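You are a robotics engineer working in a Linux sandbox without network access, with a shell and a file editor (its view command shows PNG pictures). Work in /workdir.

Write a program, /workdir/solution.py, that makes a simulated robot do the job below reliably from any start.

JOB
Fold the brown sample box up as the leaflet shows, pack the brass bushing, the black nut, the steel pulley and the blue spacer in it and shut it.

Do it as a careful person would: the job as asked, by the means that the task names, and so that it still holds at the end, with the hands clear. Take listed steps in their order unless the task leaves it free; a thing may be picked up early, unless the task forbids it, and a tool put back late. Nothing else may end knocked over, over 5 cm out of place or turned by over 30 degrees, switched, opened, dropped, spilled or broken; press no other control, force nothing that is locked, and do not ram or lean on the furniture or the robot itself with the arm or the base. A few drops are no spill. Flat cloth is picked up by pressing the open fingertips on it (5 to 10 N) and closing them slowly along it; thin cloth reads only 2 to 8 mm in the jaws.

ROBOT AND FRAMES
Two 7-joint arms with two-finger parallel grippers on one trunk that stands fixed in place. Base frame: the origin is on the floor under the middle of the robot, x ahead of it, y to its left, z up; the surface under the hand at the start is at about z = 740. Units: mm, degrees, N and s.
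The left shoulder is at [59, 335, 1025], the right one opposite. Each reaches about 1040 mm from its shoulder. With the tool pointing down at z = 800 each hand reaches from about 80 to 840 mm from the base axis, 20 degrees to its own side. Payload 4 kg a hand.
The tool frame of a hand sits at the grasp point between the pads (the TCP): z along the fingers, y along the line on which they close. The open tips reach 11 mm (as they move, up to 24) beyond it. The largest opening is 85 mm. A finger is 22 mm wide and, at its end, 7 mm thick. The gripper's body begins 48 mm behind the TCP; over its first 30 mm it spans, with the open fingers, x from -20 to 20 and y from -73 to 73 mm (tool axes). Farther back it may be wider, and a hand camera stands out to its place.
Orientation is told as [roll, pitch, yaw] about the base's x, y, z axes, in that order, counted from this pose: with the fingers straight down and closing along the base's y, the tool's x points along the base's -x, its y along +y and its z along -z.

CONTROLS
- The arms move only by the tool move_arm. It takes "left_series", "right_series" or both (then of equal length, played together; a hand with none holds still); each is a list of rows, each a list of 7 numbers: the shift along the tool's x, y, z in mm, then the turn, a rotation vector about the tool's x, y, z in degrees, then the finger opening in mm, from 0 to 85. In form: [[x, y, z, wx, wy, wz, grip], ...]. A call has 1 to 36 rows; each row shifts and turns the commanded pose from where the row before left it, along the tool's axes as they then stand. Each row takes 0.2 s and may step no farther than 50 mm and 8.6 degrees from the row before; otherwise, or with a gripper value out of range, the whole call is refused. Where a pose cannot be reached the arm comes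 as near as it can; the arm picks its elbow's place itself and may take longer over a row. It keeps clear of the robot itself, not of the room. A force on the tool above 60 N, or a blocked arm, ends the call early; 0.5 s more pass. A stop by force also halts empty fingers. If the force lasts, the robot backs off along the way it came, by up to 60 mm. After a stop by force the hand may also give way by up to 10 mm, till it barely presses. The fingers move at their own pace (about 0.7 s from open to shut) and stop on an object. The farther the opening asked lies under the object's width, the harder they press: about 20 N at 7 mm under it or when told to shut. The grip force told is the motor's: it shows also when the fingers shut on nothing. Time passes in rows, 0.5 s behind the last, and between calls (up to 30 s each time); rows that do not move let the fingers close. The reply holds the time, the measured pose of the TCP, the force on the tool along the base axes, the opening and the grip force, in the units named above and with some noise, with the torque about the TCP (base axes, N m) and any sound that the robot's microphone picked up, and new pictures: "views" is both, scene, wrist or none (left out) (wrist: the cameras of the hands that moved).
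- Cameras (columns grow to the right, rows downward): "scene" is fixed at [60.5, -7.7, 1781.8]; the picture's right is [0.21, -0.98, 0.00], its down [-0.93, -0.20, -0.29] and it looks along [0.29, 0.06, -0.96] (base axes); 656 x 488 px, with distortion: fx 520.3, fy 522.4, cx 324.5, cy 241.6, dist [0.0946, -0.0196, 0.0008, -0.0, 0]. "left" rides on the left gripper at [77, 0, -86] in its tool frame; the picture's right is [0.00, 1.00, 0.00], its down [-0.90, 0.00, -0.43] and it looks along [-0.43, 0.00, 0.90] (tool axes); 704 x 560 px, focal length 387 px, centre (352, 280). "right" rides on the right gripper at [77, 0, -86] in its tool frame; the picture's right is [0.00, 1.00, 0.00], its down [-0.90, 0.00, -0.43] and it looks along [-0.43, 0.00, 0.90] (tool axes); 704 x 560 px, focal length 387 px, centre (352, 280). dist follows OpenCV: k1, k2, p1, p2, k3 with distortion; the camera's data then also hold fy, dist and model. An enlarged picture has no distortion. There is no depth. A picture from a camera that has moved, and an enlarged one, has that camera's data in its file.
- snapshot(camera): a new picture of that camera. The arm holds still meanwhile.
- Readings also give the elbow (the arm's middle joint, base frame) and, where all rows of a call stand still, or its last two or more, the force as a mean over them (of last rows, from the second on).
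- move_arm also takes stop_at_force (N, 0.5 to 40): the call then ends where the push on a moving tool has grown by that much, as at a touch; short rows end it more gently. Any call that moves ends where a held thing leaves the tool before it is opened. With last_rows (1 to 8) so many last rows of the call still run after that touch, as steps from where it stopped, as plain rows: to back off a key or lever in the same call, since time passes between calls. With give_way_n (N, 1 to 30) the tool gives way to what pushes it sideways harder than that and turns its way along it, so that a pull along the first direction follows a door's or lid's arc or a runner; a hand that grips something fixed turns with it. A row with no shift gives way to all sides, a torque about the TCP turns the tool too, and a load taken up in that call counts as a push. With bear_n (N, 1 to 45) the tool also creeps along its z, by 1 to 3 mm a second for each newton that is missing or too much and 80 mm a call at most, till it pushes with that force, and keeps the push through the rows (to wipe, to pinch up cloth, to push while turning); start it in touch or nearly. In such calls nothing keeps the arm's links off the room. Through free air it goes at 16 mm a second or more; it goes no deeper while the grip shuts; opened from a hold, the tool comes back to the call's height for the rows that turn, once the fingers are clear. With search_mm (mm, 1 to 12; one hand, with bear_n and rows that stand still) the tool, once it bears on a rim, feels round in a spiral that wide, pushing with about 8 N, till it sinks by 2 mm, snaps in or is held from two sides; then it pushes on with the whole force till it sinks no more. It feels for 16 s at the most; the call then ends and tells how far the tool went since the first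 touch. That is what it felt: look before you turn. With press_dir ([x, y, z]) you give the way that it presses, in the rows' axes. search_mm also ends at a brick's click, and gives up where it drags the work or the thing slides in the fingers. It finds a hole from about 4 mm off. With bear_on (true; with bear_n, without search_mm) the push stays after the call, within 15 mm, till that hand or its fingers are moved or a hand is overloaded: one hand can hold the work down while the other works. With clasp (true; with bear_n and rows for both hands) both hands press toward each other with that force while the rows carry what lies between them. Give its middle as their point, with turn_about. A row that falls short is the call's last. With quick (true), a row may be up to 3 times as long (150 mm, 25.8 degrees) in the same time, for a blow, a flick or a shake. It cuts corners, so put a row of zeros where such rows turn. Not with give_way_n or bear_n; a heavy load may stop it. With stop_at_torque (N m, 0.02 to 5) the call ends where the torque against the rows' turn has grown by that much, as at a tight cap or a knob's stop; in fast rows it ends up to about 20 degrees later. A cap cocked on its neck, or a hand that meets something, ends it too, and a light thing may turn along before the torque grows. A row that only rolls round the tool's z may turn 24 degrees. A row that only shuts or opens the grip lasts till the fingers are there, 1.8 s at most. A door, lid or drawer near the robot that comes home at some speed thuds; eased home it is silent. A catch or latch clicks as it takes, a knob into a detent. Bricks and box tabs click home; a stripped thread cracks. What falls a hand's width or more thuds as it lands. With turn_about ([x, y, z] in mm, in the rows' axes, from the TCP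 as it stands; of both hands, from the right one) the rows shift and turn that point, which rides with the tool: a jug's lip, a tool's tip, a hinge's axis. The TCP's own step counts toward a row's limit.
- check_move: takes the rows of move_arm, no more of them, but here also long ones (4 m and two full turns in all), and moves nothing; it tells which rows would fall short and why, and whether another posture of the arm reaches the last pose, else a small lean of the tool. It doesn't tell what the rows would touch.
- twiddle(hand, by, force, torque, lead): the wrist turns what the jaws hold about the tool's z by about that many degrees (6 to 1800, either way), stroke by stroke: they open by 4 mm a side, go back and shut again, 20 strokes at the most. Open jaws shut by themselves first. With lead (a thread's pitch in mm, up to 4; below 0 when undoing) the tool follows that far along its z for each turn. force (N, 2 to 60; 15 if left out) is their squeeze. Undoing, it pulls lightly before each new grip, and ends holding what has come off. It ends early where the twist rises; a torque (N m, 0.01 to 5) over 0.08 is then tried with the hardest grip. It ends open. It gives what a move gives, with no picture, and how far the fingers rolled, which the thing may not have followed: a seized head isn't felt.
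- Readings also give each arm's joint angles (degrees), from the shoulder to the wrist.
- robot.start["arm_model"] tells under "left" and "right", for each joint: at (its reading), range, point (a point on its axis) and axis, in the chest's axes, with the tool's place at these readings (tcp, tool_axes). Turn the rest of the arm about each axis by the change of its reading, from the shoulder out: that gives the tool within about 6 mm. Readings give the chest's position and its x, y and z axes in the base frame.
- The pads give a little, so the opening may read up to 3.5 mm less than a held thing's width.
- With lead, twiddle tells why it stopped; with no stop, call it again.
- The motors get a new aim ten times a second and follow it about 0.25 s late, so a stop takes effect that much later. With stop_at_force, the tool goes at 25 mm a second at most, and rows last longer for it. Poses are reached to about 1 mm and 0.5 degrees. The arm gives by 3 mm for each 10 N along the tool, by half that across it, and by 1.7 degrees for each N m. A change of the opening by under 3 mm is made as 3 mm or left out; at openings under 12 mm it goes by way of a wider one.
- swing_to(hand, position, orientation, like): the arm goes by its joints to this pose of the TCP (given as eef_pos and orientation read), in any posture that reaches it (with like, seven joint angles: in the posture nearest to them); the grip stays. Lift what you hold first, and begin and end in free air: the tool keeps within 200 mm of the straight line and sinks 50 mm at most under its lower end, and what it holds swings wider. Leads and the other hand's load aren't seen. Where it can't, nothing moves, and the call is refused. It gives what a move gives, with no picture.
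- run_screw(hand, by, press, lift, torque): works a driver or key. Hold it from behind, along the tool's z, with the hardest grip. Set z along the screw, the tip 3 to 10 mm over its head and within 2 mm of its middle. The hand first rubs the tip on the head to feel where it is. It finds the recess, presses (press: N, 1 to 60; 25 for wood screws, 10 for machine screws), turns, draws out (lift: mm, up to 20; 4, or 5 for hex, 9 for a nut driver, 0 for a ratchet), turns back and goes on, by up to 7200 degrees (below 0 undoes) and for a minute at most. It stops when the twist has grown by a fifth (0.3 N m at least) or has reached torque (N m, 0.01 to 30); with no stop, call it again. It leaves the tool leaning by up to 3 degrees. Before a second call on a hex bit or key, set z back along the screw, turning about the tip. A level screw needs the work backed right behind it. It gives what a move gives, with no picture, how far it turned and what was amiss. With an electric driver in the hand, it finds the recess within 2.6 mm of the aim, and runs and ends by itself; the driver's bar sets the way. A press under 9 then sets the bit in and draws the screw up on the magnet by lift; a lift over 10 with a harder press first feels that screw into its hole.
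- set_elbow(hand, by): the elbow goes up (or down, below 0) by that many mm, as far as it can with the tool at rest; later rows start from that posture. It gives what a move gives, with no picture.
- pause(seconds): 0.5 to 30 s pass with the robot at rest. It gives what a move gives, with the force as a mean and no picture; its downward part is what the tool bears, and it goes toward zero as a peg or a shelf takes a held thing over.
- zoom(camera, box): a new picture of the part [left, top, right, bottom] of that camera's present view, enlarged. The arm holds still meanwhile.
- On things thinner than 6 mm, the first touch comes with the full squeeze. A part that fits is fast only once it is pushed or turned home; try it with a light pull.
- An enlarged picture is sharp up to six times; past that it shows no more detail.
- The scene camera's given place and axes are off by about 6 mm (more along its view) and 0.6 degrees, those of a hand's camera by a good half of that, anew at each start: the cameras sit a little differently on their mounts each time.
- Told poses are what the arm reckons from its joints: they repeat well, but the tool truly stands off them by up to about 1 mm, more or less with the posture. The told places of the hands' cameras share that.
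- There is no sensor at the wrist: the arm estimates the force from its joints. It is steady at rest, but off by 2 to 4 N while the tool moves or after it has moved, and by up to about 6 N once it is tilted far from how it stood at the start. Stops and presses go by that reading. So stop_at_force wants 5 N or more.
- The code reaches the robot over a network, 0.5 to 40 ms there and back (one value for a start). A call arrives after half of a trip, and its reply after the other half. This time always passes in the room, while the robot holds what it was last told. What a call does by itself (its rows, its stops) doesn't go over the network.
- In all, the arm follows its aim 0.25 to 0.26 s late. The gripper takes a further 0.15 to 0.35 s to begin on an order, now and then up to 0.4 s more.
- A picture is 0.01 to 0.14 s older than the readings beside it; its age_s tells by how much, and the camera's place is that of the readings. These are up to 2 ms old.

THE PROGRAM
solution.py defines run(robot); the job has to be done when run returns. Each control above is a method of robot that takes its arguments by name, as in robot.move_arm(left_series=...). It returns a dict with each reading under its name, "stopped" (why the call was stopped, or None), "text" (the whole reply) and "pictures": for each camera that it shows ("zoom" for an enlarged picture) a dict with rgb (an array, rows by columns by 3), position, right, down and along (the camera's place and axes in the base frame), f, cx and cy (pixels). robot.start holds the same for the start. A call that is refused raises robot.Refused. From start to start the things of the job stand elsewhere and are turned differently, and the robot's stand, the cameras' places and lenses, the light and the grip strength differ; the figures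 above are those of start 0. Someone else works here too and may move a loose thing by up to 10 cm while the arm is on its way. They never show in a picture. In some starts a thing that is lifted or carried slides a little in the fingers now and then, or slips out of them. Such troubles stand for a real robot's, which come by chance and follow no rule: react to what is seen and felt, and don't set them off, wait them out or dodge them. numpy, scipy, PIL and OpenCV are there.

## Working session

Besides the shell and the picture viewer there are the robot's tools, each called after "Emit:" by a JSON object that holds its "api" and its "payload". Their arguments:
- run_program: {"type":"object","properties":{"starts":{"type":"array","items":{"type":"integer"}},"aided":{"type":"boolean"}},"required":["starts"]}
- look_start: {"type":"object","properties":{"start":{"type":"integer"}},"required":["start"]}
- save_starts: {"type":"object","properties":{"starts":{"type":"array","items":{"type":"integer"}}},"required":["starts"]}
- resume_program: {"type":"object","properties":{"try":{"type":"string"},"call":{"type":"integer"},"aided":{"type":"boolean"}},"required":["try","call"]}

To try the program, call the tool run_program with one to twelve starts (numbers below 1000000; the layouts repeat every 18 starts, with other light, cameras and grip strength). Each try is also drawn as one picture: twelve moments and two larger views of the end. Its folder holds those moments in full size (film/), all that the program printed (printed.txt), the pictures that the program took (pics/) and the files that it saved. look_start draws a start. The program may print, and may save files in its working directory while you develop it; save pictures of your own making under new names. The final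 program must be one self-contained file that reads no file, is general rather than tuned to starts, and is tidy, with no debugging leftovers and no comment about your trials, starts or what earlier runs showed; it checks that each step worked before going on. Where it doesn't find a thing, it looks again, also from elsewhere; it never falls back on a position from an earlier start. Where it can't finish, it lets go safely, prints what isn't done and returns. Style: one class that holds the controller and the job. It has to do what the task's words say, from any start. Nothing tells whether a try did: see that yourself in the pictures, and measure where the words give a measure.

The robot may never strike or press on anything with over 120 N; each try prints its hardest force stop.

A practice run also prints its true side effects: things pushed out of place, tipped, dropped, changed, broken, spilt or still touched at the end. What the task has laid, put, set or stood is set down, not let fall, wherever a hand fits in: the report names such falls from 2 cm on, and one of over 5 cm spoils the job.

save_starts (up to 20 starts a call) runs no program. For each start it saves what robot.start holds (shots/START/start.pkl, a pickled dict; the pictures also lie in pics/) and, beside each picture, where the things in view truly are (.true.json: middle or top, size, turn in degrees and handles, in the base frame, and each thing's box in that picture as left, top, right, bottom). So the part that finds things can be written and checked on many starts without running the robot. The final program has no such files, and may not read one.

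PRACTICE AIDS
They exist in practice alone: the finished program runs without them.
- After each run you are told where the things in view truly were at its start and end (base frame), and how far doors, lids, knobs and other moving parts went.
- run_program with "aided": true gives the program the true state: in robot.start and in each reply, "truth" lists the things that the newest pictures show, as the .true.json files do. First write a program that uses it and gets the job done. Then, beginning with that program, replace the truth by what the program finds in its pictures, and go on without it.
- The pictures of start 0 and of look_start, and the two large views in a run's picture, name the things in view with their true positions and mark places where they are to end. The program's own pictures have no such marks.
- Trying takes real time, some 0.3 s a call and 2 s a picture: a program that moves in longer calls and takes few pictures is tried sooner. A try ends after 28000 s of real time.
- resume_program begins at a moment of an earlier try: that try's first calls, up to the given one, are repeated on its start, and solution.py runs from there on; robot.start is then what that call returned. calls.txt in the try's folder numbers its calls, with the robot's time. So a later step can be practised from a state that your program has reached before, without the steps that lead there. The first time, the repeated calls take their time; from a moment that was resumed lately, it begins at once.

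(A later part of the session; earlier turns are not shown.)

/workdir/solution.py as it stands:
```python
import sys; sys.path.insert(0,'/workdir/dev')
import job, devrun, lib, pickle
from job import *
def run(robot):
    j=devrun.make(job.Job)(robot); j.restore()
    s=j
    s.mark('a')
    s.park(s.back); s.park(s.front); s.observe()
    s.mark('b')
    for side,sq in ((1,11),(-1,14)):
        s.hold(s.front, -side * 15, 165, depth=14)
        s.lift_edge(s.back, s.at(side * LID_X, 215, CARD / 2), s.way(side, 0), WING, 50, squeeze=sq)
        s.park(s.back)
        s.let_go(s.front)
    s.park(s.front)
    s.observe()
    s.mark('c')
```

```bash
cd /workdir; ls; wc -l dev/*.py; cat dev/go.sh
```

```text
dev
pics
runs
shots
solution.py
start0
   11 dev/cat.py
   80 dev/devrun.py
  390 dev/job.py
  127 dev/lib.py
   20 dev/map.py
  628 total
#!/bin/bash
# usage: go.sh stage1 stage2 ...
l=$(printf "'%s'," "$@")
cat > /workdir/solution.py <<F
import sys; sys.path.insert(0,'/workdir/dev')
import job, devrun
def run(robot):
    j=devrun.make(job.Job)(robot); j.restore()
    j.stages($l)
F
```

```bash
cd /workdir; cat dev/job.py
```

```text
import numpy as np
from scipy.spatial.transform import Rotation

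X, Y, Z = np.eye(3)
HANDS = ("left", "right")
TOOL_AT_ZERO = np.diag([-1.0, 1.0, -1.0])

EASY_POSTURE = [25.0, 24.0, 12.0, 108.0, -8.0, 51.0, -10.0]

CARD = 3.0
SIDE_X, BASE_Y, EAR_Y, WALL = 81.6, 76.7, 73.3, 47.6
INNER_END = 177.0
LID_X, LID_Y, FLAP_Y, WING, FLAP = 77.5, 124.5, 267.5, 39.5, 40.5
FINGER_HALF, FINGER_THICK = 11.0, 6.0
FRONT, WALL_TOP, INNER = 48.0, 6.8, 45.5


class Failed(Exception):
    pass


def sin(deg):
    return np.sin(np.radians(deg))


def cos(deg):
    return np.cos(np.radians(deg))


def unit(v):
    return np.asarray(v, float) / np.linalg.norm(v)


def turn(axis, deg):
    return Rotation.from_rotvec(unit(axis) * deg, degrees=True).as_matrix()


def tool_axes(along, camera):
    z = unit(along)
    x = unit(camera - np.dot(camera, z) * z)
    return np.column_stack([x, np.cross(z, x), z])


def reach(opening):
    """How far the fingertips stand beyond the TCP at this opening."""
    return np.sqrt(57.5 ** 2 - (opening / 2 - 5.5) ** 2) - 33.0


def span(a, b, step):
    return np.linspace(a, b, max(2, int(np.ceil(abs(b - a) / step)) + 1))


class Job:
    def __init__(self, robot):
        self.robot = robot
        self.state = dict(robot.start)
        self.aim = {h: self.measured(h) for h in HANDS}
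        self.grip = {h: 85.0 for h in HANDS}
        self.table = 740.0
        self.origin = self.axes = None
        self.front = self.back = None

    # ------------------------------------------------------------ controller
    def call(self, name, **arguments):
        reply = getattr(self.robot, name)(**arguments)
        self.state.update(reply)
        return reply

    def measured(self, hand):
        rotation = Rotation.from_euler("xyz", self.state[hand + "_orientation"], degrees=True)
        return np.array(self.state[hand + "_eef_pos"], float), rotation.as_matrix() @ TOOL_AT_ZERO

    def force(self, hand):
        return np.array(self.state[hand + "_contact_force"], float)

    def tip(self, hand):
        p, R = self.measured(hand)
        return p + R[:, 2] * reach(self.grip[hand])

    def rows(self, hand, path, step):
        p, R = self.aim[hand]
        out = []
        for tip, axes, opening in path:
            goal = tip - axes[:, 2] * reach(opening)
            spin = Rotation.from_matrix(R.T @ axes).as_rotvec(degrees=True)
            n = max(1, int(np.ceil(max(np.linalg.norm(goal - p) / step, np.linalg.norm(spin) / 8.0))))
            shift, part = (goal - p) / n, Rotation.from_rotvec(spin / n, degrees=True).as_matrix()
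            for _ in range(n):
                row = [*(R.T @ shift), *(spin / n), opening]
                p, R = p + shift, R @ part
                out.append(([float(v) for v in row], p, R))
        return out

    def play(self, paths, step=40.0, **options):
        plan = {h: self.rows(h, path, step) for h, path in paths.items()}
        length = max(map(len, plan.values()))
        for rows in plan.values():
            row, p, R = rows[-1]
            rows += [([0.0] * 6 + row[6:], p, R)] * (length - len(rows))
        for first in range(0, length, 36):
            part = {h: rows[first:first + 36] for h, rows in plan.items()}
            reply = self.call("move_arm", **{h + "_series": [r[0] for r in rows] for h, rows in part.items()}, **options)
            for h, rows in part.items():
                self.grip[h] = rows[-1][0][6]
                self.aim[h] = self.measured(h) if reply["stopped"] else rows[-1][1:]
            if reply["stopped"]:
                return reply["stopped"]
        return None

    def move(self, hand, path, step=40.0, **options):
        return self.play({hand: path}, step, **options)

    def here(self, hand, shift=(0, 0, 0), opening=None):
        p, R = self.aim[hand]
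        opening = self.grip[hand] if opening is None else opening
        return p + R[:, 2] * reach(self.grip[hand]) + shift, R, opening

    def arm(self, hand, joints):
        """Pose of the TCP, and a point and the axis of each joint, at these joint angles."""
        model = self.state["arm_model"][hand]
        R, t, points, axes = np.eye(3), np.array(self.state["chest position"], float), [], []
        for angle, point, axis in zip(np.subtract(joints, model["at"]), model["point"], model["axis"]):
            step = turn(axis, angle)
            points.append(R @ point + t)
            axes.append(R @ unit(axis))
            R, t = R @ step, t + R @ (point - step @ point)
        return R @ model["tcp"] + t, R @ np.transpose(model["tool_axes"]), np.array(points), np.array(axes)

    def posture(self, hand, p, R):
        """Joint angles for a pose with the elbow over the arm, away from the room's walls and the other arm."""
        sign = 1 if hand == "left" else -1
        elbow = sign * np.clip(130 + 0.5 * sign * (p - 260 * R[:, 2])[1], 250, 380)
        low, high = np.transpose(self.state["arm_model"][hand]["range"])
        joints = np.array(EASY_POSTURE)
        for _ in range(60):
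            tcp, now, points, axes = self.arm(hand, joints)
            error = np.r_[p - tcp, 300 * Rotation.from_matrix(R @ now.T).as_rotvec(), 0.3 * (elbow - points[3, 1])]
            sway = np.r_[np.cross(axes[:3], points[3] - points[:3])[:, 1], np.zeros(4)]
            J = np.vstack([np.cross(axes, tcp - points).T, 300 * axes.T, 0.3 * sway])
            change = np.degrees(J.T @ np.linalg.solve(J @ J.T + 100 * np.eye(7), error))
            joints = np.clip(joints + change * min(1, 20 / np.abs(change).max()), low + 5, high - 5)
            if np.abs(change).max() < 0.1:
                break
        return joints

    def swing(self, hand, p, R):
        angles = Rotation.from_matrix(R @ TOOL_AT_ZERO).as_euler("xyz", degrees=True)
        self.call("swing_to", hand=hand, position=p.tolist(), orientation=angles.tolist(),
                  like=self.posture(hand, p, R).tolist())
        self.aim[hand] = (p, R)

    def wait(self, seconds):
        self.call("pause", seconds=seconds)

    # ------------------------------------------------------------ box frame
    def at(self, x, y, z):
        return self.origin + self.axes @ np.array([x, y, z], float)

    def way(self, x, y, z=0.0):
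        return self.axes @ np.array([x, y, z], float)

    def local(self, point):
        return self.axes.T @ (point - self.origin)

    def own_side(self, hand):
        return self.way(0, -1 if hand == self.front else 1)

    def upright(self, hand, camera, lean=0.0):
        out = self.own_side(hand)
        return tool_axes(-Z * cos(lean) - out * sin(lean), out if camera == "out" else self.way(1, 0))

    def travel(self, hand, goal, height=110.0):
        """Rises to a safe height, crosses and comes down on goal."""
        level = self.table + height
        lift = lambda pose: (np.array([*pose[0][:2], max(pose[0][2], level)]), *pose[1:])
        tip, R, opening = lift(goal)
        self.move(hand, [lift(self.here(hand)), (*lift(self.here(hand))[:2], opening)])
        self.swing(hand, tip - R[:, 2] * reach(opening), R)
        self.move(hand, [lift(goal), goal])

    def parked(self, hand, height=130.0):
        return self.at(0, -190 if hand == self.front else 200, height), self.upright(hand, "far"), 0.0

    def park(self, *hands, height=130.0):
        for hand in hands:
            self.travel(hand, self.parked(hand, height), height)

    def hold_pose(self, hand, x, y, z, lean=22.0):
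        R = self.upright(hand, "out", lean)
        return self.at(x, y, z) - R[:, 0] * FINGER_HALF, R, 0.0

    def hold(self, hand, x, y, depth=8.0, clear=10.0):
        self.travel(hand, self.hold_pose(hand, x, y, CARD + clear))
        self.move(hand, [self.hold_pose(hand, x, y, CARD - depth)], step=5)

    def let_go(self, hand, by=25.0):
        self.move(hand, [self.here(hand, Z * by)], step=6)

    # ------------------------------------------------------------ folding
    def pusher(self, hand, outward):
        """Pose of shut, upright fingers by the lower edge of the flat side that faces against outward."""
        R = self.upright(hand, "out" if abs(outward @ self.way(0, 1)) > 0.5 else "far")
        return lambda point: (point + outward * FINGER_HALF, R, 0.0)

    @staticmethod
    def on_arc(hinge, outward, angle, radius):
        """Point on the outer face of a panel that is folded up by angle."""
        return (hinge + radius * (outward * cos(angle) + Z * sin(angle))
                + CARD / 2 * (outward * sin(angle) - Z * cos(angle)))

    def tilt_blank(self, side, bend):
        """Holds one side wall down and swings the blank up by the other, which stands at the angle bend."""
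        hand, outward = self.back, self.way(-side, 0)
        pose = self.pusher(hand, outward)
        hinge = self.at(side * SIDE_X, 20, CARD / 2)
        run, rise = 2 * SIDE_X + WALL * cos(bend), WALL * sin(bend)
        length, rest = np.hypot(run, rise), np.degrees(np.arctan2(rise, run))
        below, push = (2.5, [9, 9]) if rise < 6 else (min(rise - 1, 12), [6, 3])

        def arc(angle, squeeze=None):
            squeeze = np.interp(angle, [15, 35], push) if squeeze is None else squeeze
            return pose(self.on_arc(hinge, outward, rest + angle, length - squeeze) - Z * below)

        self.hold(self.front, side * (SIDE_X + 24), -20, depth=13)
        self.travel(hand, pose(self.on_arc(hinge, outward, rest, length + 8) + Z * 8))
        self.move(hand, [arc(0, -7), arc(0)], step=3)
        self.move(hand, [arc(a) for a in (0.7, 1.5, 2.5, 4, *span(6, 45, 3))], step=20)
        self.report("tilted")
        self.wait(4)
        self.move(hand, [arc(a, 4) for a in span(45, 18, 3)] + [arc(14, -3), arc(14, -15)], step=20)
        self.let_go(self.front, 45)
        self.report("released")

    def fold(self, hand, hinge, outward, length, rest, top, dwell=6.0):
        """Folds a panel that already stands off the table at the angle rest over to the angle top."""
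        pose = self.pusher(hand, outward)
        below = min(12.0, length * sin(rest) - 1.5)

        def at_angle(angle):
            if angle < 90:
                squeeze = np.interp(angle, [45, 80], [3.5, 0.0])
                return pose(self.on_arc(hinge, outward, angle, length) - Z * below - outward * squeeze)
            return pose(self.on_arc(hinge, outward, angle, length - np.interp(angle, [90, 120], [below, 12.0])))

        first = at_angle(rest)
        outside = (first[0] + outward * 11, *first[1:])
        self.travel(hand, (outside[0] + Z * 8, *first[1:]))
        self.move(hand, [outside, first] + [at_angle(a) for a in span(rest, top, 5)], step=5)
        self.wait(dwell)
        self.report("folded")
        back = [at_angle(a) for a in span(top, 0.6 * top - 18, 10)]
        self.move(hand, back + [(back[-1][0] + outward * 8, *first[1:])], step=10)
        self.report("back")

    def bend_sides(self):
        for side in (1, -1):
            self.tilt_blank(side, self.angle('side', -side))
            self.park(*HANDS)
            self.observe()

    def fold_sides(self):
        for side in (1, -1):
            self.hold(self.front, -side * 25, -25)
            rest = self.angle("side", side)
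            self.fold(self.back, self.at(side * SIDE_X, 35, CARD / 2), self.way(side, 0), WALL, rest, 164)
            self.park(self.back)
            self.park(self.front)
            self.observe()

    def fold_ear(self, hand, side, end):
        R = self.upright(hand, "far")

        def at_angle(angle, radius=36.0, gap=0.0):
            along, normal = np.array([-sin(angle), cos(angle)]), np.array([cos(angle), sin(angle)])
            a, b = radius * along + (CARD / 2 + FINGER_HALF * abs(normal[0]) + 6 * abs(normal[1]) + gap) * normal
            return self.at(side * (SIDE_X + 2 + a), end * (EAR_Y + b), 10), R, 0.0

        self.travel(hand, at_angle(-25, gap=15))
        self.move(hand, [at_angle(a) for a in span(-25, 155, 10)], step=10)
        self.wait(6)
        self.report("ear over")
        self.move(hand, [at_angle(a) for a in span(155, 70, 12)], step=12)
        self.report("ear back")

    def fold_ears(self):
        for hand, holder, end in ((self.back, self.front, 1), (self.front, self.back, -1)):
            self.hold(holder, 0, -end * 25)
            for side in (1, -1):
                self.fold_ear(hand, side, end)
            self.park(hand)
            self.park(holder)
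            self.observe()

    def lift_edge(self, hand, hinge, outward, length, top, dwell=3.0, squeeze=8.0):
        """Lifts a flat panel by friction on its cut edge, so that its crease keeps a first bend."""
        pose = self.pusher(hand, outward)
        arc = lambda angle, inward: pose(self.on_arc(hinge, outward, angle, length - inward) - Z * 2.5)
        rise = lambda mm: np.degrees(mm / length)
        self.travel(hand, pose(self.on_arc(hinge, outward, 0, length + 8) + Z * 8))
        self.move(hand, [arc(0, -7), arc(0, squeeze)], step=3)
        angles = [rise(2.5), rise(5), *span(rise(9), top, rise(6))]
        self.move(hand, [arc(a, squeeze) for a in angles], step=20)
        self.report("lifted")
        self.wait(dwell)
        self.move(hand, [arc(a, squeeze - 3) for a in span(top, 0.5 * top, rise(8))] + [arc(0.5 * top - 3, -12)], step=6)
        self.report("released")

    def bend_front(self):
        self.hold(self.back, 0, 30, depth=10)
        self.lift_edge(self.front, self.at(0, -BASE_Y, CARD / 2), self.way(0, -1), INNER_END - BASE_Y, 42, squeeze=5.5)

    def roll_front(self):
        hand = self.front
        along = lambda angle: np.array([-cos(angle), sin(angle)])

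        def pose(wall, roll, radius=31.0):
            angle = wall + roll
            hinge = np.array([-BASE_Y, CARD / 2]) + FRONT * along(wall) + WALL_TOP * along(wall + roll / 2)
            y, z = hinge + CARD / 2 * along(angle - 90) + radius * along(angle)
            lean = np.interp(roll, [0, 90, 160], [35, 20, 0])
            across = np.array([cos(lean), sin(lean)])
            y, z = (y, z) - across * FINGER_THICK * np.interp(angle + lean, [170, 190], [1, 0])
            outer = -BASE_Y - CARD / 2 - np.interp(roll, [70, 110], [10, 0])
            opening = min((y - outer) / cos(lean), 0.7 * roll) if roll > 0 else 0.0
            y, z = (y, z) - across * opening / 2
            return self.at(0, y, max(z, 4)), self.upright(hand, "far", lean), max(opening, 0.0)

        self.travel(hand, pose(0, 0, 62), 70)
        self.move(hand, [pose(0, 0, 40)] + [pose(a, 0) for a in span(6, 30, 4)], step=6)
        self.peek("wall 30")
        self.move(hand, [pose(a, 0) for a in span(30, 90, 4)], step=10)
        self.peek("wall up")
        self.move(hand, [pose(np.interp(r, [45, 80, 120, 150], [90, 88, 88, 90]), r) for r in span(0, 155, 4)], step=10)
        self.peek("rolled")

    def click_tabs(self, lean=-8.0):
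        hand = self.front
        R = self.upright(hand, "far", lean)

        def pinch(z, opening, width):
            outer = np.array([-BASE_Y - CARD / 2 + (51 - z) * sin(lean), z])
            y, z = outer + np.array([cos(lean), sin(lean)]) * width / 2
            return self.at(0, y, z), R, opening

        slack = -40 * sin(lean)
        self.move(hand, [pinch(12, 26 + slack, 26 + slack)], step=3)
        self.peek("deep")
        for opening in (20, 15, 10, 3):
            self.move(hand, [pinch(12, opening + slack * (opening > 3), max(opening, 10) + slack)] * 3, step=3)
            self.peek(f"pinch {opening}")
        self.move(hand, [self.here(hand, opening=30)] * 4)
        self.move(hand, [self.here(hand, Z * 80)])
        self.peek("open")

    def seat_tabs(self):
        hand = self.front
        R = self.upright(hand, "far")
        self.move(hand, [(self.at(0, -68.5, 65), R, 0.0)] * 5)
        for z in (50, 47, 44, 41):
            self.move(hand, [(self.at(0, -68.5, z), R, 0.0)], step=3)
            self.peek(f"press {z}")
        self.move(hand, [(self.at(0, -68.5, 90), R, 0.0)], step=10)
        self.peek("up")

    def unwind(self):
        paths = {}
        for hand, sign in zip(HANDS, (1, -1)):
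            tip = np.array([420.0, sign * 260.0, self.table + 280])
            paths[hand] = [(tip, turn(Z, sign * a) @ TOOL_AT_ZERO, 0.0) for a in (30, 100, 180)]
        self.play(paths)

    def drag(self):
        goal = np.array([420.0, 65.0 * (1 if self.front == "left" else -1), self.table])
        skew = np.degrees(np.arctan2(self.axes[1, 0], self.axes[0, 0]))
        spots = {self.front: -30, self.back: 190}
        poses = lambda z: {h: (self.at(0, y, z), self.upright(h, "far", 10), 0.0) for h, y in spots.items()}
        for h, p in poses(12).items():
            self.travel(h, p)
        self.play({h: [p] for h, p in poses(-1).items()}, step=4)
        origin, axes = self.origin, self.axes
        paths = {h: [] for h in HANDS}
        for t in span(0, 1, 1 / max(3, abs(skew) / 2.5, np.linalg.norm(goal - origin) / 10)):
            self.origin, self.axes = origin + t * (goal - origin), turn(Z, -skew * t) @ axes
            for h, p in poses(-1).items():
                paths[h].append(p)
        self.play(paths, step=20)
        self.report("dragged")
        self.play({h: [p] for h, p in poses(15).items()}, step=5)
        self.park(*HANDS)
        self.observe()
```

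```bash
cd /workdir; cat dev/devrun.py; cat dev/lib.py; cat dev/cat.py; cat solution.py
```

```text
import sys, os, pickle, numpy as np, time
np.set_printoptions(precision=1, suppress=True, linewidth=200)
SHORT={'left side':'Ls','right side':'Rs','left front ear':'Lfe','right front ear':'Rfe','left back ear':'Lbe','right back ear':'Rbe','front wall':'fw','wall top':'wt','inner wall':'iw','back wall':'bw','lid':'lid','left lid wing':'Lw','right lid wing':'Rw','lid flap':'flap'}
PIV={'fw':(0,-76.7),'bw':(0,76.7),'Ls':(-81.6,0),'Rs':(81.6,0)}
def make(Job):
  class Dev(Job):
    calls=0; elbow=0; truth_seen=None
    def call(s,name,**kw):
        r=Job.call(s,name,**kw); s.calls+=1
        if s.truth_seen is None: s.truth_seen={}
        for t in r.get('truth') or []:
            n=t['name'].replace('brown sample box ','')
            s.truth_seen[SHORT.get(n,n)]=dict(t,call=s.calls)
        if 'left_elbow' in r:
            e=max(r['left_elbow'][1],-r['right_elbow'][1])
            if e>max(s.elbow,430): print('  !elbow',s.calls,r['left_elbow'],r['right_elbow']); s.elbow=e+10
        extra=[l for l in r['text'].split('\n') if l and not any(l.startswith(k) for k in('time','left_','right_','chest','left joints','right joints','hardest','stops so','stopped in'))]
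        if name not in('snapshot','zoom') and (extra or (r['stopped'] and 'stop_at_force' not in kw)): print(f'  !{s.calls}',(r['stopped'] or '')[:90],*[e[:170] for e in extra])
        return r
    def swing(s,hand,p,R):
        q0=np.array(s.state[hand+'_joint angles']); t0=s.state['time']; Job.swing(s,hand,p,R); q1=np.array(s.state[hand+'_joint angles'])
        A=[s.arm(hand,q0+t*(q1-q0)) for t in np.linspace(0,1,11)]
        T=np.array([a[0]+24*a[1][:,2] for a in A]); dev=T-np.linspace(T[0],T[-1],11)
        sag=min(T[0,2],T[-1,2])-T[:,2].min(); err=np.linalg.norm(s.measured(hand)[0]-p)
        if sag>12 or np.abs(dev[:,:2]).max()>45 or err>2.5: print(f'  !swing {s.calls} {hand} sag {sag:.0f} dev {np.abs(dev).max(0)} err {err:.1f} t {s.state["time"]-t0:.1f}',q1)
    def fresh(s): return {k:v for k,v in (s.truth_seen or {}).items() if v['call']==s.calls}
    def report(s,what,hands=True):
        T=s.fresh(); b=T.get('brown sample box')
        ang=' '.join(f"{k}={T[k]['now']:.0f}" for k in SHORT.values() if k in T and abs(T[k]['now'])>=1)
        box=f"box{s.local(np.array(b['centre']))} t{b['tilt']}" if b and s.origin is not None else ''
        F=' '.join(f"{'f' if h==s.front else 'b'}{np.round(s.force(h)).astype(int)}" for h in('left','right') if np.linalg.norm(s.force(h))>3.5)
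        print(f'{s.calls} {what}: {ang} {box} {F}')
    def peek(s,what,*cams):
        T={}
        for c in cams or ('scene',s.front):
            s.call('snapshot',camera=c); T.update(s.fresh())
        for v in T.values(): v['call']=s.calls
        s.report(what+' w=%.1f'%s.state[s.front+'_width'])
    def true_pose(s):
        T=s.truth_seen; b=T['brown sample box']
        A=[(0,0)]; Bp=[b['centre'][:2]]
        for k,p in PIV.items():
            if k in T and T[k]['call']==b['call']: A.append(p); Bp.append(T[k]['pivot'][:2])
        A=np.array(A,float); Bp=np.array(Bp,float)
        yaw=np.radians(b['yaw'])
        if len(A)>2:
            a=A-A.mean(0); c=Bp-Bp.mean(0); y2=np.arctan2((a[:,0]*c[:,1]-a[:,1]*c[:,0]).sum(),(a*c).sum())
            yaw+=np.clip((y2-yaw+np.pi)%(2*np.pi)-np.pi,-0.0087,0.0087)
        R=np.array([[np.cos(yaw),-np.sin(yaw)],[np.sin(yaw),np.cos(yaw)]])
        o=(Bp-A@R.T).mean(0)
        sg=1 if R[0,0]>0 else -1
        return np.array([*o,740.3]),np.array([[sg*R[0,0],R[0,1],0],[sg*R[1,0],R[1,1],0],[0,0,1]]),sg
    def true_observe(s,cams=('scene',)):
        for c in cams: s.call('snapshot',camera=c)
        s.origin,s.axes,s.sg=s.true_pose()
        s.front,s.back=('left','right') if s.sg<0 else ('right','left')
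        s.report('seen')
    def true_angle(s,what,side=0):
        lr='R' if side*s.sg>0 else 'L'
        return s.truth_seen[{'side':lr+'s','wing':lr+'w'}.get(what,what)]['now']
    def key(s): return '/workdir/dev/state/%.1f_%s.pkl'%(s.state['time'],'_'.join('%.0f'%v for v in s.state['left_joint angles'][:4]+s.state['right_joint angles'][:4]))
    def mark(s,name):
        os.makedirs('/workdir/dev/state',exist_ok=True)
        pickle.dump({k:v for k,v in s.__dict__.items() if k not in('robot',)},open(s.key(),'wb'))
        print(f'== {name} @call {s.calls} t={s.state["time"]:.0f}')
    def restore(s):
        if s.state['time']>0:
            import glob
            vec=lambda k: np.array([float(v) for v in os.path.basename(k)[:-4].split('_')])
            me=vec(s.key())
            k=min(glob.glob('/workdir/dev/state/*.pkl'),key=lambda k:(round(np.abs(vec(k)-me).sum(),1),-os.path.getmtime(k)))
            if np.abs(vec(k)-me).sum()>0.5: print('restore mismatch',k,me)
            s.__dict__.update(pickle.load(open(k,'rb'))); return True
    def stages(s,*names):
        for n in names:
            s.mark(n); getattr(s,n)()
        s.mark('end')
  if not hasattr(Job,'observe'):
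    Dev.observe=Dev.true_observe; Dev.angle=Dev.true_angle
  return Dev
import numpy as np, time, pickle, cv2
from scipy.spatial.transform import Rotation as Rot, Slerp
np.set_printoptions(precision=1, suppress=True, linewidth=160)
R0=np.diag([-1.,1,-1])
def rpy2R(o): return Rot.from_euler('xyz',o,degrees=True).as_matrix()@R0
def R2rpy(R): return Rot.from_matrix(R@R0).as_euler('xyz',degrees=True)
def rot(axis,deg):
    a=np.array(axis,float); return Rot.from_rotvec(a/np.linalg.norm(a)*np.radians(deg)).as_matrix()
def unit(v): v=np.array(v,float); return v/np.linalg.norm(v)
X,Y,Z=np.eye(3)
def frame(z,x=None,y=None):
    z=unit(z)
    if x is not None:
        x=unit(np.array(x,float)-np.dot(x,z)*z); y=np.cross(z,x)
    else:
        y=unit(np.array(y,float)-np.dot(y,z)*z); x=np.cross(y,z)
    return np.column_stack([x,y,z])
class Dev:
    def __init__(s,robot):
        s.r=robot; s.last=robot.start; s.truth={}; s.cmd={}; s.grip={}
        s.note(robot.start)
        for h in('left','right'):
            s.cmd[h]=s.pose(h); s.grip[h]=float(np.clip(s.last[h+'_width'],0,85))
            if s.grip[h]<2: s.grip[h]=0.
    def note(s,r):
        s.last={**s.last,**r}
        for t in r.get('truth',[]) or []: s.truth[t['name'].replace('brown sample box','box').replace('box ','')]=dict(t,time=r.get('time'))
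        return r
    def pose(s,h): return np.array(s.last[h+'_eef_pos'],float), rpy2R(s.last[h+'_orientation'])
    def force(s,h): return np.array(s.last[h+'_contact_force'],float)
    def sync(s,h): s.cmd[h]=s.pose(h)
    def rows(s,h,way,step=40,turn=8):
        p,R=s.cmd[h]; g=s.grip[h]; out=[]
        for w in way:
            p1=p if w[0] is None else np.array(w[0],float); R1=R if len(w)<2 or w[1] is None else w[1]
            g1=g if len(w)<3 or w[2] is None else w[2]
            rv=Rot.from_matrix(R.T@R1).as_rotvec(degrees=True)
            n=max(1,int(np.ceil(max(np.linalg.norm(p1-p)/step,np.linalg.norm(rv)/turn)-1e-6)))
            d=(p1-p)/n
            for k in range(n):
                row=[*(R.T@d),*(rv/n),float(g1)]
                p=p+d; R=R@Rot.from_rotvec(rv/n,degrees=True).as_matrix()
                out.append((row,p,R))
            g=g1
        return out
    def go(s,left=None,right=None,step=40,turn=8,say=None,**kw):
        ser={h:s.rows(h,w,step,turn) for h,w in(('left',left),('right',right)) if w is not None}
        n=max(len(v) for v in ser.values())
        for h,v in ser.items():
            while len(v)<n: v.append(([0,0,0,0,0,0,v[-1][0][6]],v[-1][1],v[-1][2]))
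        for i in range(0,n,36):
            r=s.note(s.r.move_arm(**{h+'_series':[[float(x) for x in q[0]] for q in v[i:i+36]] for h,v in ser.items()},**kw))
            for h,v in ser.items():
                q=v[i:i+36][-1]; s.cmd[h]=(q[1],q[2]); s.grip[h]=q[0][6]
            if r['stopped']: break
        extra=[l for l in r['text'].split('\n') if not any(l.startswith(k) for k in('time','left_','right_','chest','left joints','right joints','hardest','stops so','stopped in'))]
        for h in ser:
            e=s.pose(h)[0]-s.cmd[h][0]
            if say is not None or r['stopped'] or np.linalg.norm(e)>4:
                print(f"[{r['time']:.1f}] {say} {h} p={s.pose(h)[0]} err={e} F={s.force(h)} w={s.last[h+'_width']}",(r['stopped'] or '')[:70],*[e for e in extra if e])
            if r['stopped'] or 'bear_n' in kw: s.sync(h)
        return r
    def m(s,h,*way,**kw): return s.go(**{h:list(way)},**kw)
    def swing(s,h,p,R,like=None):
        kw={} if like is None else dict(like=like)
        r=s.note(s.r.swing_to(hand=h,position=[float(x) for x in p],orientation=[float(x) for x in R2rpy(R)],**kw)); s.sync(h); return r
    def snap(s,cam='scene'): return s.note(s.r.snapshot(camera=cam))
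    def zoom(s,cam,box): return s.note(s.r.zoom(camera=cam,box=[float(x) for x in box]))
    def angles(s):
        t=s.last.get('time')
        print('   angles',{k:v['now'] for k,v in s.truth.items() if 'now' in v and v['time']==t}, 'box',[s.truth['box'].get(k) for k in('centre','yaw','tilt')] if 'box' in s.truth and s.truth['box']['time']==t else None)
    def boxframe(s):
        b=s.truth['box']; return np.array([*b['centre'][:2],740.]), rot(Z,b['yaw'])
def project(pic,P):
    d=np.atleast_2d(P)-np.array(pic['position']); z=d@np.array(pic['along']); x=d@np.array(pic['right'])/z; y=d@np.array(pic['down'])/z
    if pic.get('dist') is not None:
        k1,k2,p1,p2,k3=pic['dist']; r2=x*x+y*y; k=1+k1*r2+k2*r2*r2+k3*r2**3
        x,y=x*k+2*p1*x*y+p2*(r2+2*x*x), y*k+p1*(r2+2*y*y)+2*p2*x*y
    return np.stack([pic['cx']+pic['f']*x,pic['cy']+pic.get('fy',pic['f'])*y],-1)
def ortho(pic,o,ax,ay,xr,yr,res):
    xs=np.arange(xr[0],xr[1],res); ys=np.arange(yr[0],yr[1],res)
    P=np.array(o)+xs[None,:,None]*np.array(ax)+ys[:,None,None]*np.array(ay)
    uv=project(pic,P.reshape(-1,3)).reshape(len(ys),len(xs),2).astype(np.float32)
    return cv2.remap(pic['rgb'],uv[...,0],uv[...,1],cv2.INTER_LINEAR)
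def loadpic(path):
    import json
    d=json.load(open(path.replace('.png','.json'))); d['rgb']=cv2.imread(path)[...,::-1].copy(); return d

class Kin:
    def __init__(s,m,chest=(0,0,1024.8)):
        s.at=np.array(m['at']); s.rng=np.array(m['range']); s.pt=np.array(m['point'])+chest; s.ax=np.array(m['axis']); s.ax/=np.linalg.norm(s.ax,axis=1)[:,None]
        s.tcp=np.array(m['tcp'])+chest; s.R=np.array(m['tool_axes']).T
    def fk(s,q):
        R=np.eye(3); t=np.zeros(3); pts=[]; axs=[]
        for Rk,p,a in zip(Rot.from_rotvec(s.ax*np.radians(np.array(q)-s.at)[:,None]).as_matrix(),s.pt,s.ax):
            pts.append(R@p+t); axs.append(R@a); t=t+R@(p-Rk@p); R=R@Rk
        return R@s.tcp+t,R@s.R,np.array(pts),np.array(axs)
    def ik(s,p,R,q0,ey=None):
        q=np.array(q0,float)
        for it in range(60):
            p1,R1,pts,axs=s.fk(q)
            e=np.r_[p-p1,300*Rot.from_matrix(R@R1.T).as_rotvec()]
            J=np.vstack([np.cross(axs,p1-pts).T,300*axs.T])
            if ey is not None:
                Je=np.zeros(7); Je[:3]=np.cross(axs[:3],pts[3]-pts[:3])[:,1]
                J=np.vstack([J,0.3*Je]); e=np.r_[e,0.3*(ey-pts[3,1])]
            if np.linalg.norm(e)<0.1: break
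            dq=np.degrees(J.T@np.linalg.solve(J@J.T+100*np.eye(len(e)),e))
            q=np.clip(q+dq*min(1,20/np.abs(dq).max()),s.rng[:,0]+3,s.rng[:,1]-3)
        return q,np.linalg.norm(e[:6]),pts
    def best(s,p,R,ey):
        out=[]
        for j7 in(-120,0,120):
            q,e,pts=s.ik(p,R,[15,25,-10,90,0,70,j7],ey); out.append((e+abs(q[6])*0.01,q,e,pts))
        return min(out,key=lambda a:a[0])[1:]
def _sw(s,h,p,R,ey=None):
    if not hasattr(s,'kin'):
        m=pickle.load(open('/workdir/shots/0/start.pkl','rb'))['arm_model']; s.kin={k:Kin(v) for k,v in m.items()}
    q,e,pts=s.kin[h].best(p,R,(330 if h=='left' else -330) if ey is None else ey)
    r=s.swing(h,p,R,like=[float(x) for x in q])
    print(f"[{r['time']:.1f}] swing",h,'want',q,round(e,1),'got',r[h+'_joint angles'],r[h+'_elbow'],r['stopped'] or '')
Dev.sw=_sw
def _angles(s,*names):
    T=s.last.get('truth') or []
    print('   ',{t['name'][17:]:t['now'] for t in T if 'now' in t and 'sample' in t['name'] and (abs(t['now'])>0.5)},[(t['centre'],t['yaw'],t['tilt']) for t in T if t['name']=='brown sample box'])
Dev.angles=_angles
def ext(w): return 11+np.sqrt(57.5**2-(37-(85-w)/2)**2)-44
import sys,glob,cv2,numpy as np
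run=glob.glob(f'/workdir/runs/{sys.argv[1]}_*')[0]
fs=sorted(f for f in glob.glob(run+'/pics/*.png') if '/000_' not in f)
a=int(sys.argv[2]) if len(sys.argv)>2 else 0; b=int(sys.argv[3]) if len(sys.argv)>3 else len(fs)
w=int(sys.argv[4]) if len(sys.argv)>4 else 600
print(len(fs)); fs=fs[a:b]; print([f.split('/')[-1][:-4] for f in fs])
ims=[cv2.resize(cv2.imread(f),(w,int(w*.78)),interpolation=cv2.INTER_AREA) for f in fs]
for i,f in zip(ims,fs): cv2.putText(i,f.split('/')[-1][:-4],(4,16),0,0.5,(0,255,255),1)
n=min(1800//w,len(ims))
while len(ims)%n: ims.append(ims[0]*0)
cv2.imwrite('/workdir/pics/a.png',np.vstack([np.hstack(ims[k:k+n]) for k in range(0,len(ims),n)]))
import sys; sys.path.insert(0,'/workdir/dev')
import job, devrun, lib, pickle
from job import *
def run(robot):
    j=devrun.make(job.Job)(robot); j.restore()
    s=j
    s.mark('a')
    s.park(s.back); s.park(s.front); s.observe()
    s.mark('b')
    for side,sq in ((1,11),(-1,14)):
        s.hold(s.front, -side * 15, 165, depth=14)
        s.lift_edge(s.back, s.at(side * LID_X, 215, CARD / 2), s.way(side, 0), WING, 50, squeeze=sq)
        s.park(s.back)
        s.let_go(s.front)
    s.park(s.front)
    s.observe()
    s.mark('c')
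```

View /workdir/start0/pics/000_scene.png

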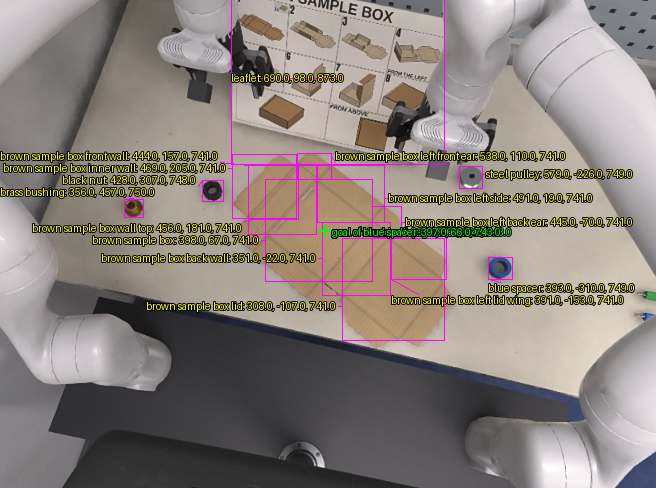

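```bash
cd /workdir; ls runs | tail -5; ls runs/035_start12 runs/035_start12/pics runs/035_start12/film; cat runs/035_start12/printed.txt | tail -30; ls pics; nproc; free -g
```

```text
031_start12
032_start12
033_start12
034_start12
035_start12
runs/035_start12:
calls.txt
film
film.png
pics
printed.txt
solution.py

runs/035_start12/film:
00_335s.png
01_335s.png
02_353s.png
03_353s.png
04_353s.png
05_353s.png
06_354s.png
07_354s.png
08_354s.png
09_354s.png
10_355s.png
11_355s.png

runs/035_start12/pics:
209_left.json
209_left.png
217_scene.json
217_scene.png
  File "<frozen runpy>", line 88, in _run_code
  File "solution.py", line 11, in run
    s.hold(s.front, -side * 15, 165, depth=14)
    ~~~~~~^^^^^^^^^^^^^^^^^^^^^^^^^^^^^^^^^^^^
  File "/workdir/dev/job.py", line 193, in hold
    self.travel(hand, self.hold_pose(hand, x, y, CARD + clear))
    ~~~~~~~~~~~^^^^^^^^^^^^^^^^^^^^^^^^^^^^^^^^^^^^^^^^^^^^^^^^
  File "/workdir/dev/job.py", line 178, in travel
    self.swing(hand, tip - R[:, 2] * reach(opening), R)
    ~~~~~~~~~~^^^^^^^^^^^^^^^^^^^^^^^^^^^^^^^^^^^^^^^^^
  File "/workdir/dev/devrun.py", line 21, in swing
    q0=np.array(s.state[hand+'_joint angles']); t0=s.state['time']; Job.swing(s,hand,p,R); q1=np.array(s.state[hand+'_joint angles'])
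                                                                    ~~~~~~~~~^^^^^^^^^^^^
  File "/workdir/dev/job.py", line 148, in swing
    self.call("swing_to", hand=hand, position=p.tolist(), orientation=angles.tolist(),
    ~~~~~~~~~^^^^^^^^^^^^^^^^^^^^^^^^^^^^^^^^^^^^^^^^^^^^^^^^^^^^^^^^^^^^^^^^^^^^^^^^^
              like=self.posture(hand, p, R).tolist())
              ^^^^^^^^^^^^^^^^^^^^^^^^^^^^^^^^^^^^^^^
  File "/workdir/dev/devrun.py", line 9, in call
    r=Job.call(s,name,**kw); s.calls+=1
  File "/workdir/dev/job.py", line 65, in call
    reply = getattr(self.robot, name)(**arguments)
           ~~~~~~~~~~~~^^
Refused: it found no way there; nothing moved
a.png
sheet0.png
sheet1.png
sheet2.png
2
               total        used        free      shared  buff/cache   available
Mem:               3           0           3           0           0           3
Swap:              0           0           0
```

```bash
cd /workdir; for d in runs/00[1-4]*; do echo $d; ls $d/pics | grep png | head -20; done; python3 - <<'E'
import json
d=json.load(open('/workdir/shots/12/pics/000_scene.true.json'))
for t in (d if isinstance(d,list) else d.get('things',d)): print(t)
E
```

```text
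runs/002_start0
000_left.png
000_right.png
000_scene.png
004_scene.png
005_zoom.png
006_zoom.png
007_zoom.png
008_zoom.png
009_zoom.png
010_zoom.png
runs/003_start0
000_left.png
000_right.png
000_scene.png
002_right.png
003_right.png
005_right.png
006_right.png
007_right.png
007_scene.png
runs/004_start12
000_left.png
000_right.png
000_scene.png
002_left.png
002_right.png
002_scene.png
020_right.png
021_scene.png
{'name': 'brown sample box', 'centre': [414.0, 45.0, 741.0], 'size': [163.0, 153.0, 3.0], 'yaw': -178.0, 'tilt': 0, 'foot_top_z': [740.0, 743.0], 'box': [249, 186, 331, 267]}
{'name': 'brass bushing', 'centre': [615.0, 244.0, 750.0], 'size': [38.0, 38.0, 20.0], 'yaw': 145.0, 'tilt': 0, 'foot_top_z': [740.0, 760.0], 'box': [257, 121, 270, 135]}
{'name': 'brown sample box inside', 'top': [414.0, 43.0, 743.0], 'size': [136.0, 116.0], 'yaw': -178.0}
{'name': 'black nut', 'centre': [607.0, 132.0, 748.0], 'size': [40.0, 40.0, 17.0], 'yaw': -98.0, 'tilt': 0, 'foot_top_z': [740.0, 757.0], 'box': [290, 140, 305, 156]}
{'name': 'steel pulley', 'centre': [294.0, -296.0, 749.0], 'size': [44.0, 44.0, 18.0], 'yaw': -67.0, 'tilt': 0, 'foot_top_z': [740.0, 758.0], 'box': [378, 324, 397, 343]}
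{'name': 'blue spacer', 'centre': [400.0, -359.0, 749.0], 'size': [42.0, 42.0, 18.0], 'yaw': 98.0, 'tilt': 0, 'foot_top_z': [740.0, 758.0], 'box': [421, 297, 439, 316]}
{'name': 'brown sample box lid flap', 'centre': [422.0, -242.0, 741.0], 'handles': [[422.0, -255.0, 741.0]], 'moves': 'turns', 'axis': [-1.0, -0.03, 0.0], 'pivot': [421.0, -223.0, 741.0], 'now': 0.0, 'shut_open': [90.0, 0.0], 'box': [371, 248, 408, 302]}
{'name': 'brown sample box left front ear', 'centre': [517.0, 150.0, 741.0], 'handles': [[506.0, 172.0, 741.0]], 'moves': 'turns', 'axis': [1.0, 0.03, 0.0], 'pivot': [518.0, 121.0, 741.0], 'now': -0.0, 'shut_open': [90.0, 0.0], 'box': [262, 165, 289, 185]}
{'name': 'brown sample box left lid wing', 'centre': [515.0, -152.0, 741.0], 'handles': [[529.0, -163.0, 741.0]], 'moves': 'turns', 'axis': [0.03, -1.0, 0.0], 'pivot': [496.0, -149.0, 741.0], 'now': 0.0, 'shut_open': [90.0, 0.0], 'box': [349, 217, 396, 245]}
{'name': 'brown sample box lid', 'centre': [419.0, -151.0, 741.0], 'moves': 'turns', 'axis': [-1.0, -0.03, 0.0], 'pivot': [417.0, -80.0, 741.0], 'now': 0.0, 'shut_open': [90.0, 0.0], 'box': [320, 222, 397, 301]}
{'name': 'brown sample box inner wall', 'centre': [410.0, 200.0, 741.0], 'handles': [[409.0, 215.0, 741.0]], 'moves': 'turns', 'axis': [1.0, 0.03, 0.0], 'pivot': [411.0, 176.0, 741.0], 'now': 0.0, 'shut_open': [90.0, 0.0], 'box': [216, 171, 261, 229]}
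{'name': 'brown sample box wall top', 'centre': [411.0, 173.0, 741.0], 'moves': 'turns', 'axis': [1.0, 0.03, 0.0], 'pivot': [411.0, 169.0, 741.0], 'now': -0.0, 'shut_open': [90.0, 0.0], 'box': [231, 178, 263, 230]}
{'name': 'brown sample box front wall', 'centre': [411.0, 146.0, 741.0], 'moves': 'turns', 'axis': [1.0, 0.03, 0.0], 'pivot': [412.0, 121.0, 741.0], 'now': -0.0, 'shut_open': [90.0, 0.0], 'box': [232, 178, 279, 240]}
{'name': 'brown sample box right lid wing', 'centre': [324.0, -157.0, 741.0], 'handles': [[311.0, -168.0, 741.0]], 'moves': 'turns', 'axis': [-0.03, 1.0, 0.0], 'pivot': [342.0, -154.0, 741.0], 'now': 0.0, 'shut_open': [90.0, 0.0], 'box': [321, 275, 368, 311]}
{'name': 'brown sample box left side', 'centre': [520.0, 48.0, 741.0], 'moves': 'turns', 'axis': [0.03, -1.0, 0.0], 'pivot': [496.0, 47.0, 741.0], 'now': -0.0, 'shut_open': [90.0, 0.0], 'box': [281, 172, 339, 211]}
{'name': 'brown sample box back wall', 'centre': [417.0, -56.0, 741.0], 'moves': 'turns', 'axis': [-1.0, -0.03, 0.0], 'pivot': [416.0, -32.0, 741.0], 'now': -0.0, 'shut_open': [90.0, 0.0], 'box': [302, 211, 347, 276]}
```

```bash
cd /workdir; python3 dev/cat.py 002 1 7 600
```

```text
7
['005_zoom', '006_zoom', '007_zoom', '008_zoom', '009_zoom', '010_zoom']
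```

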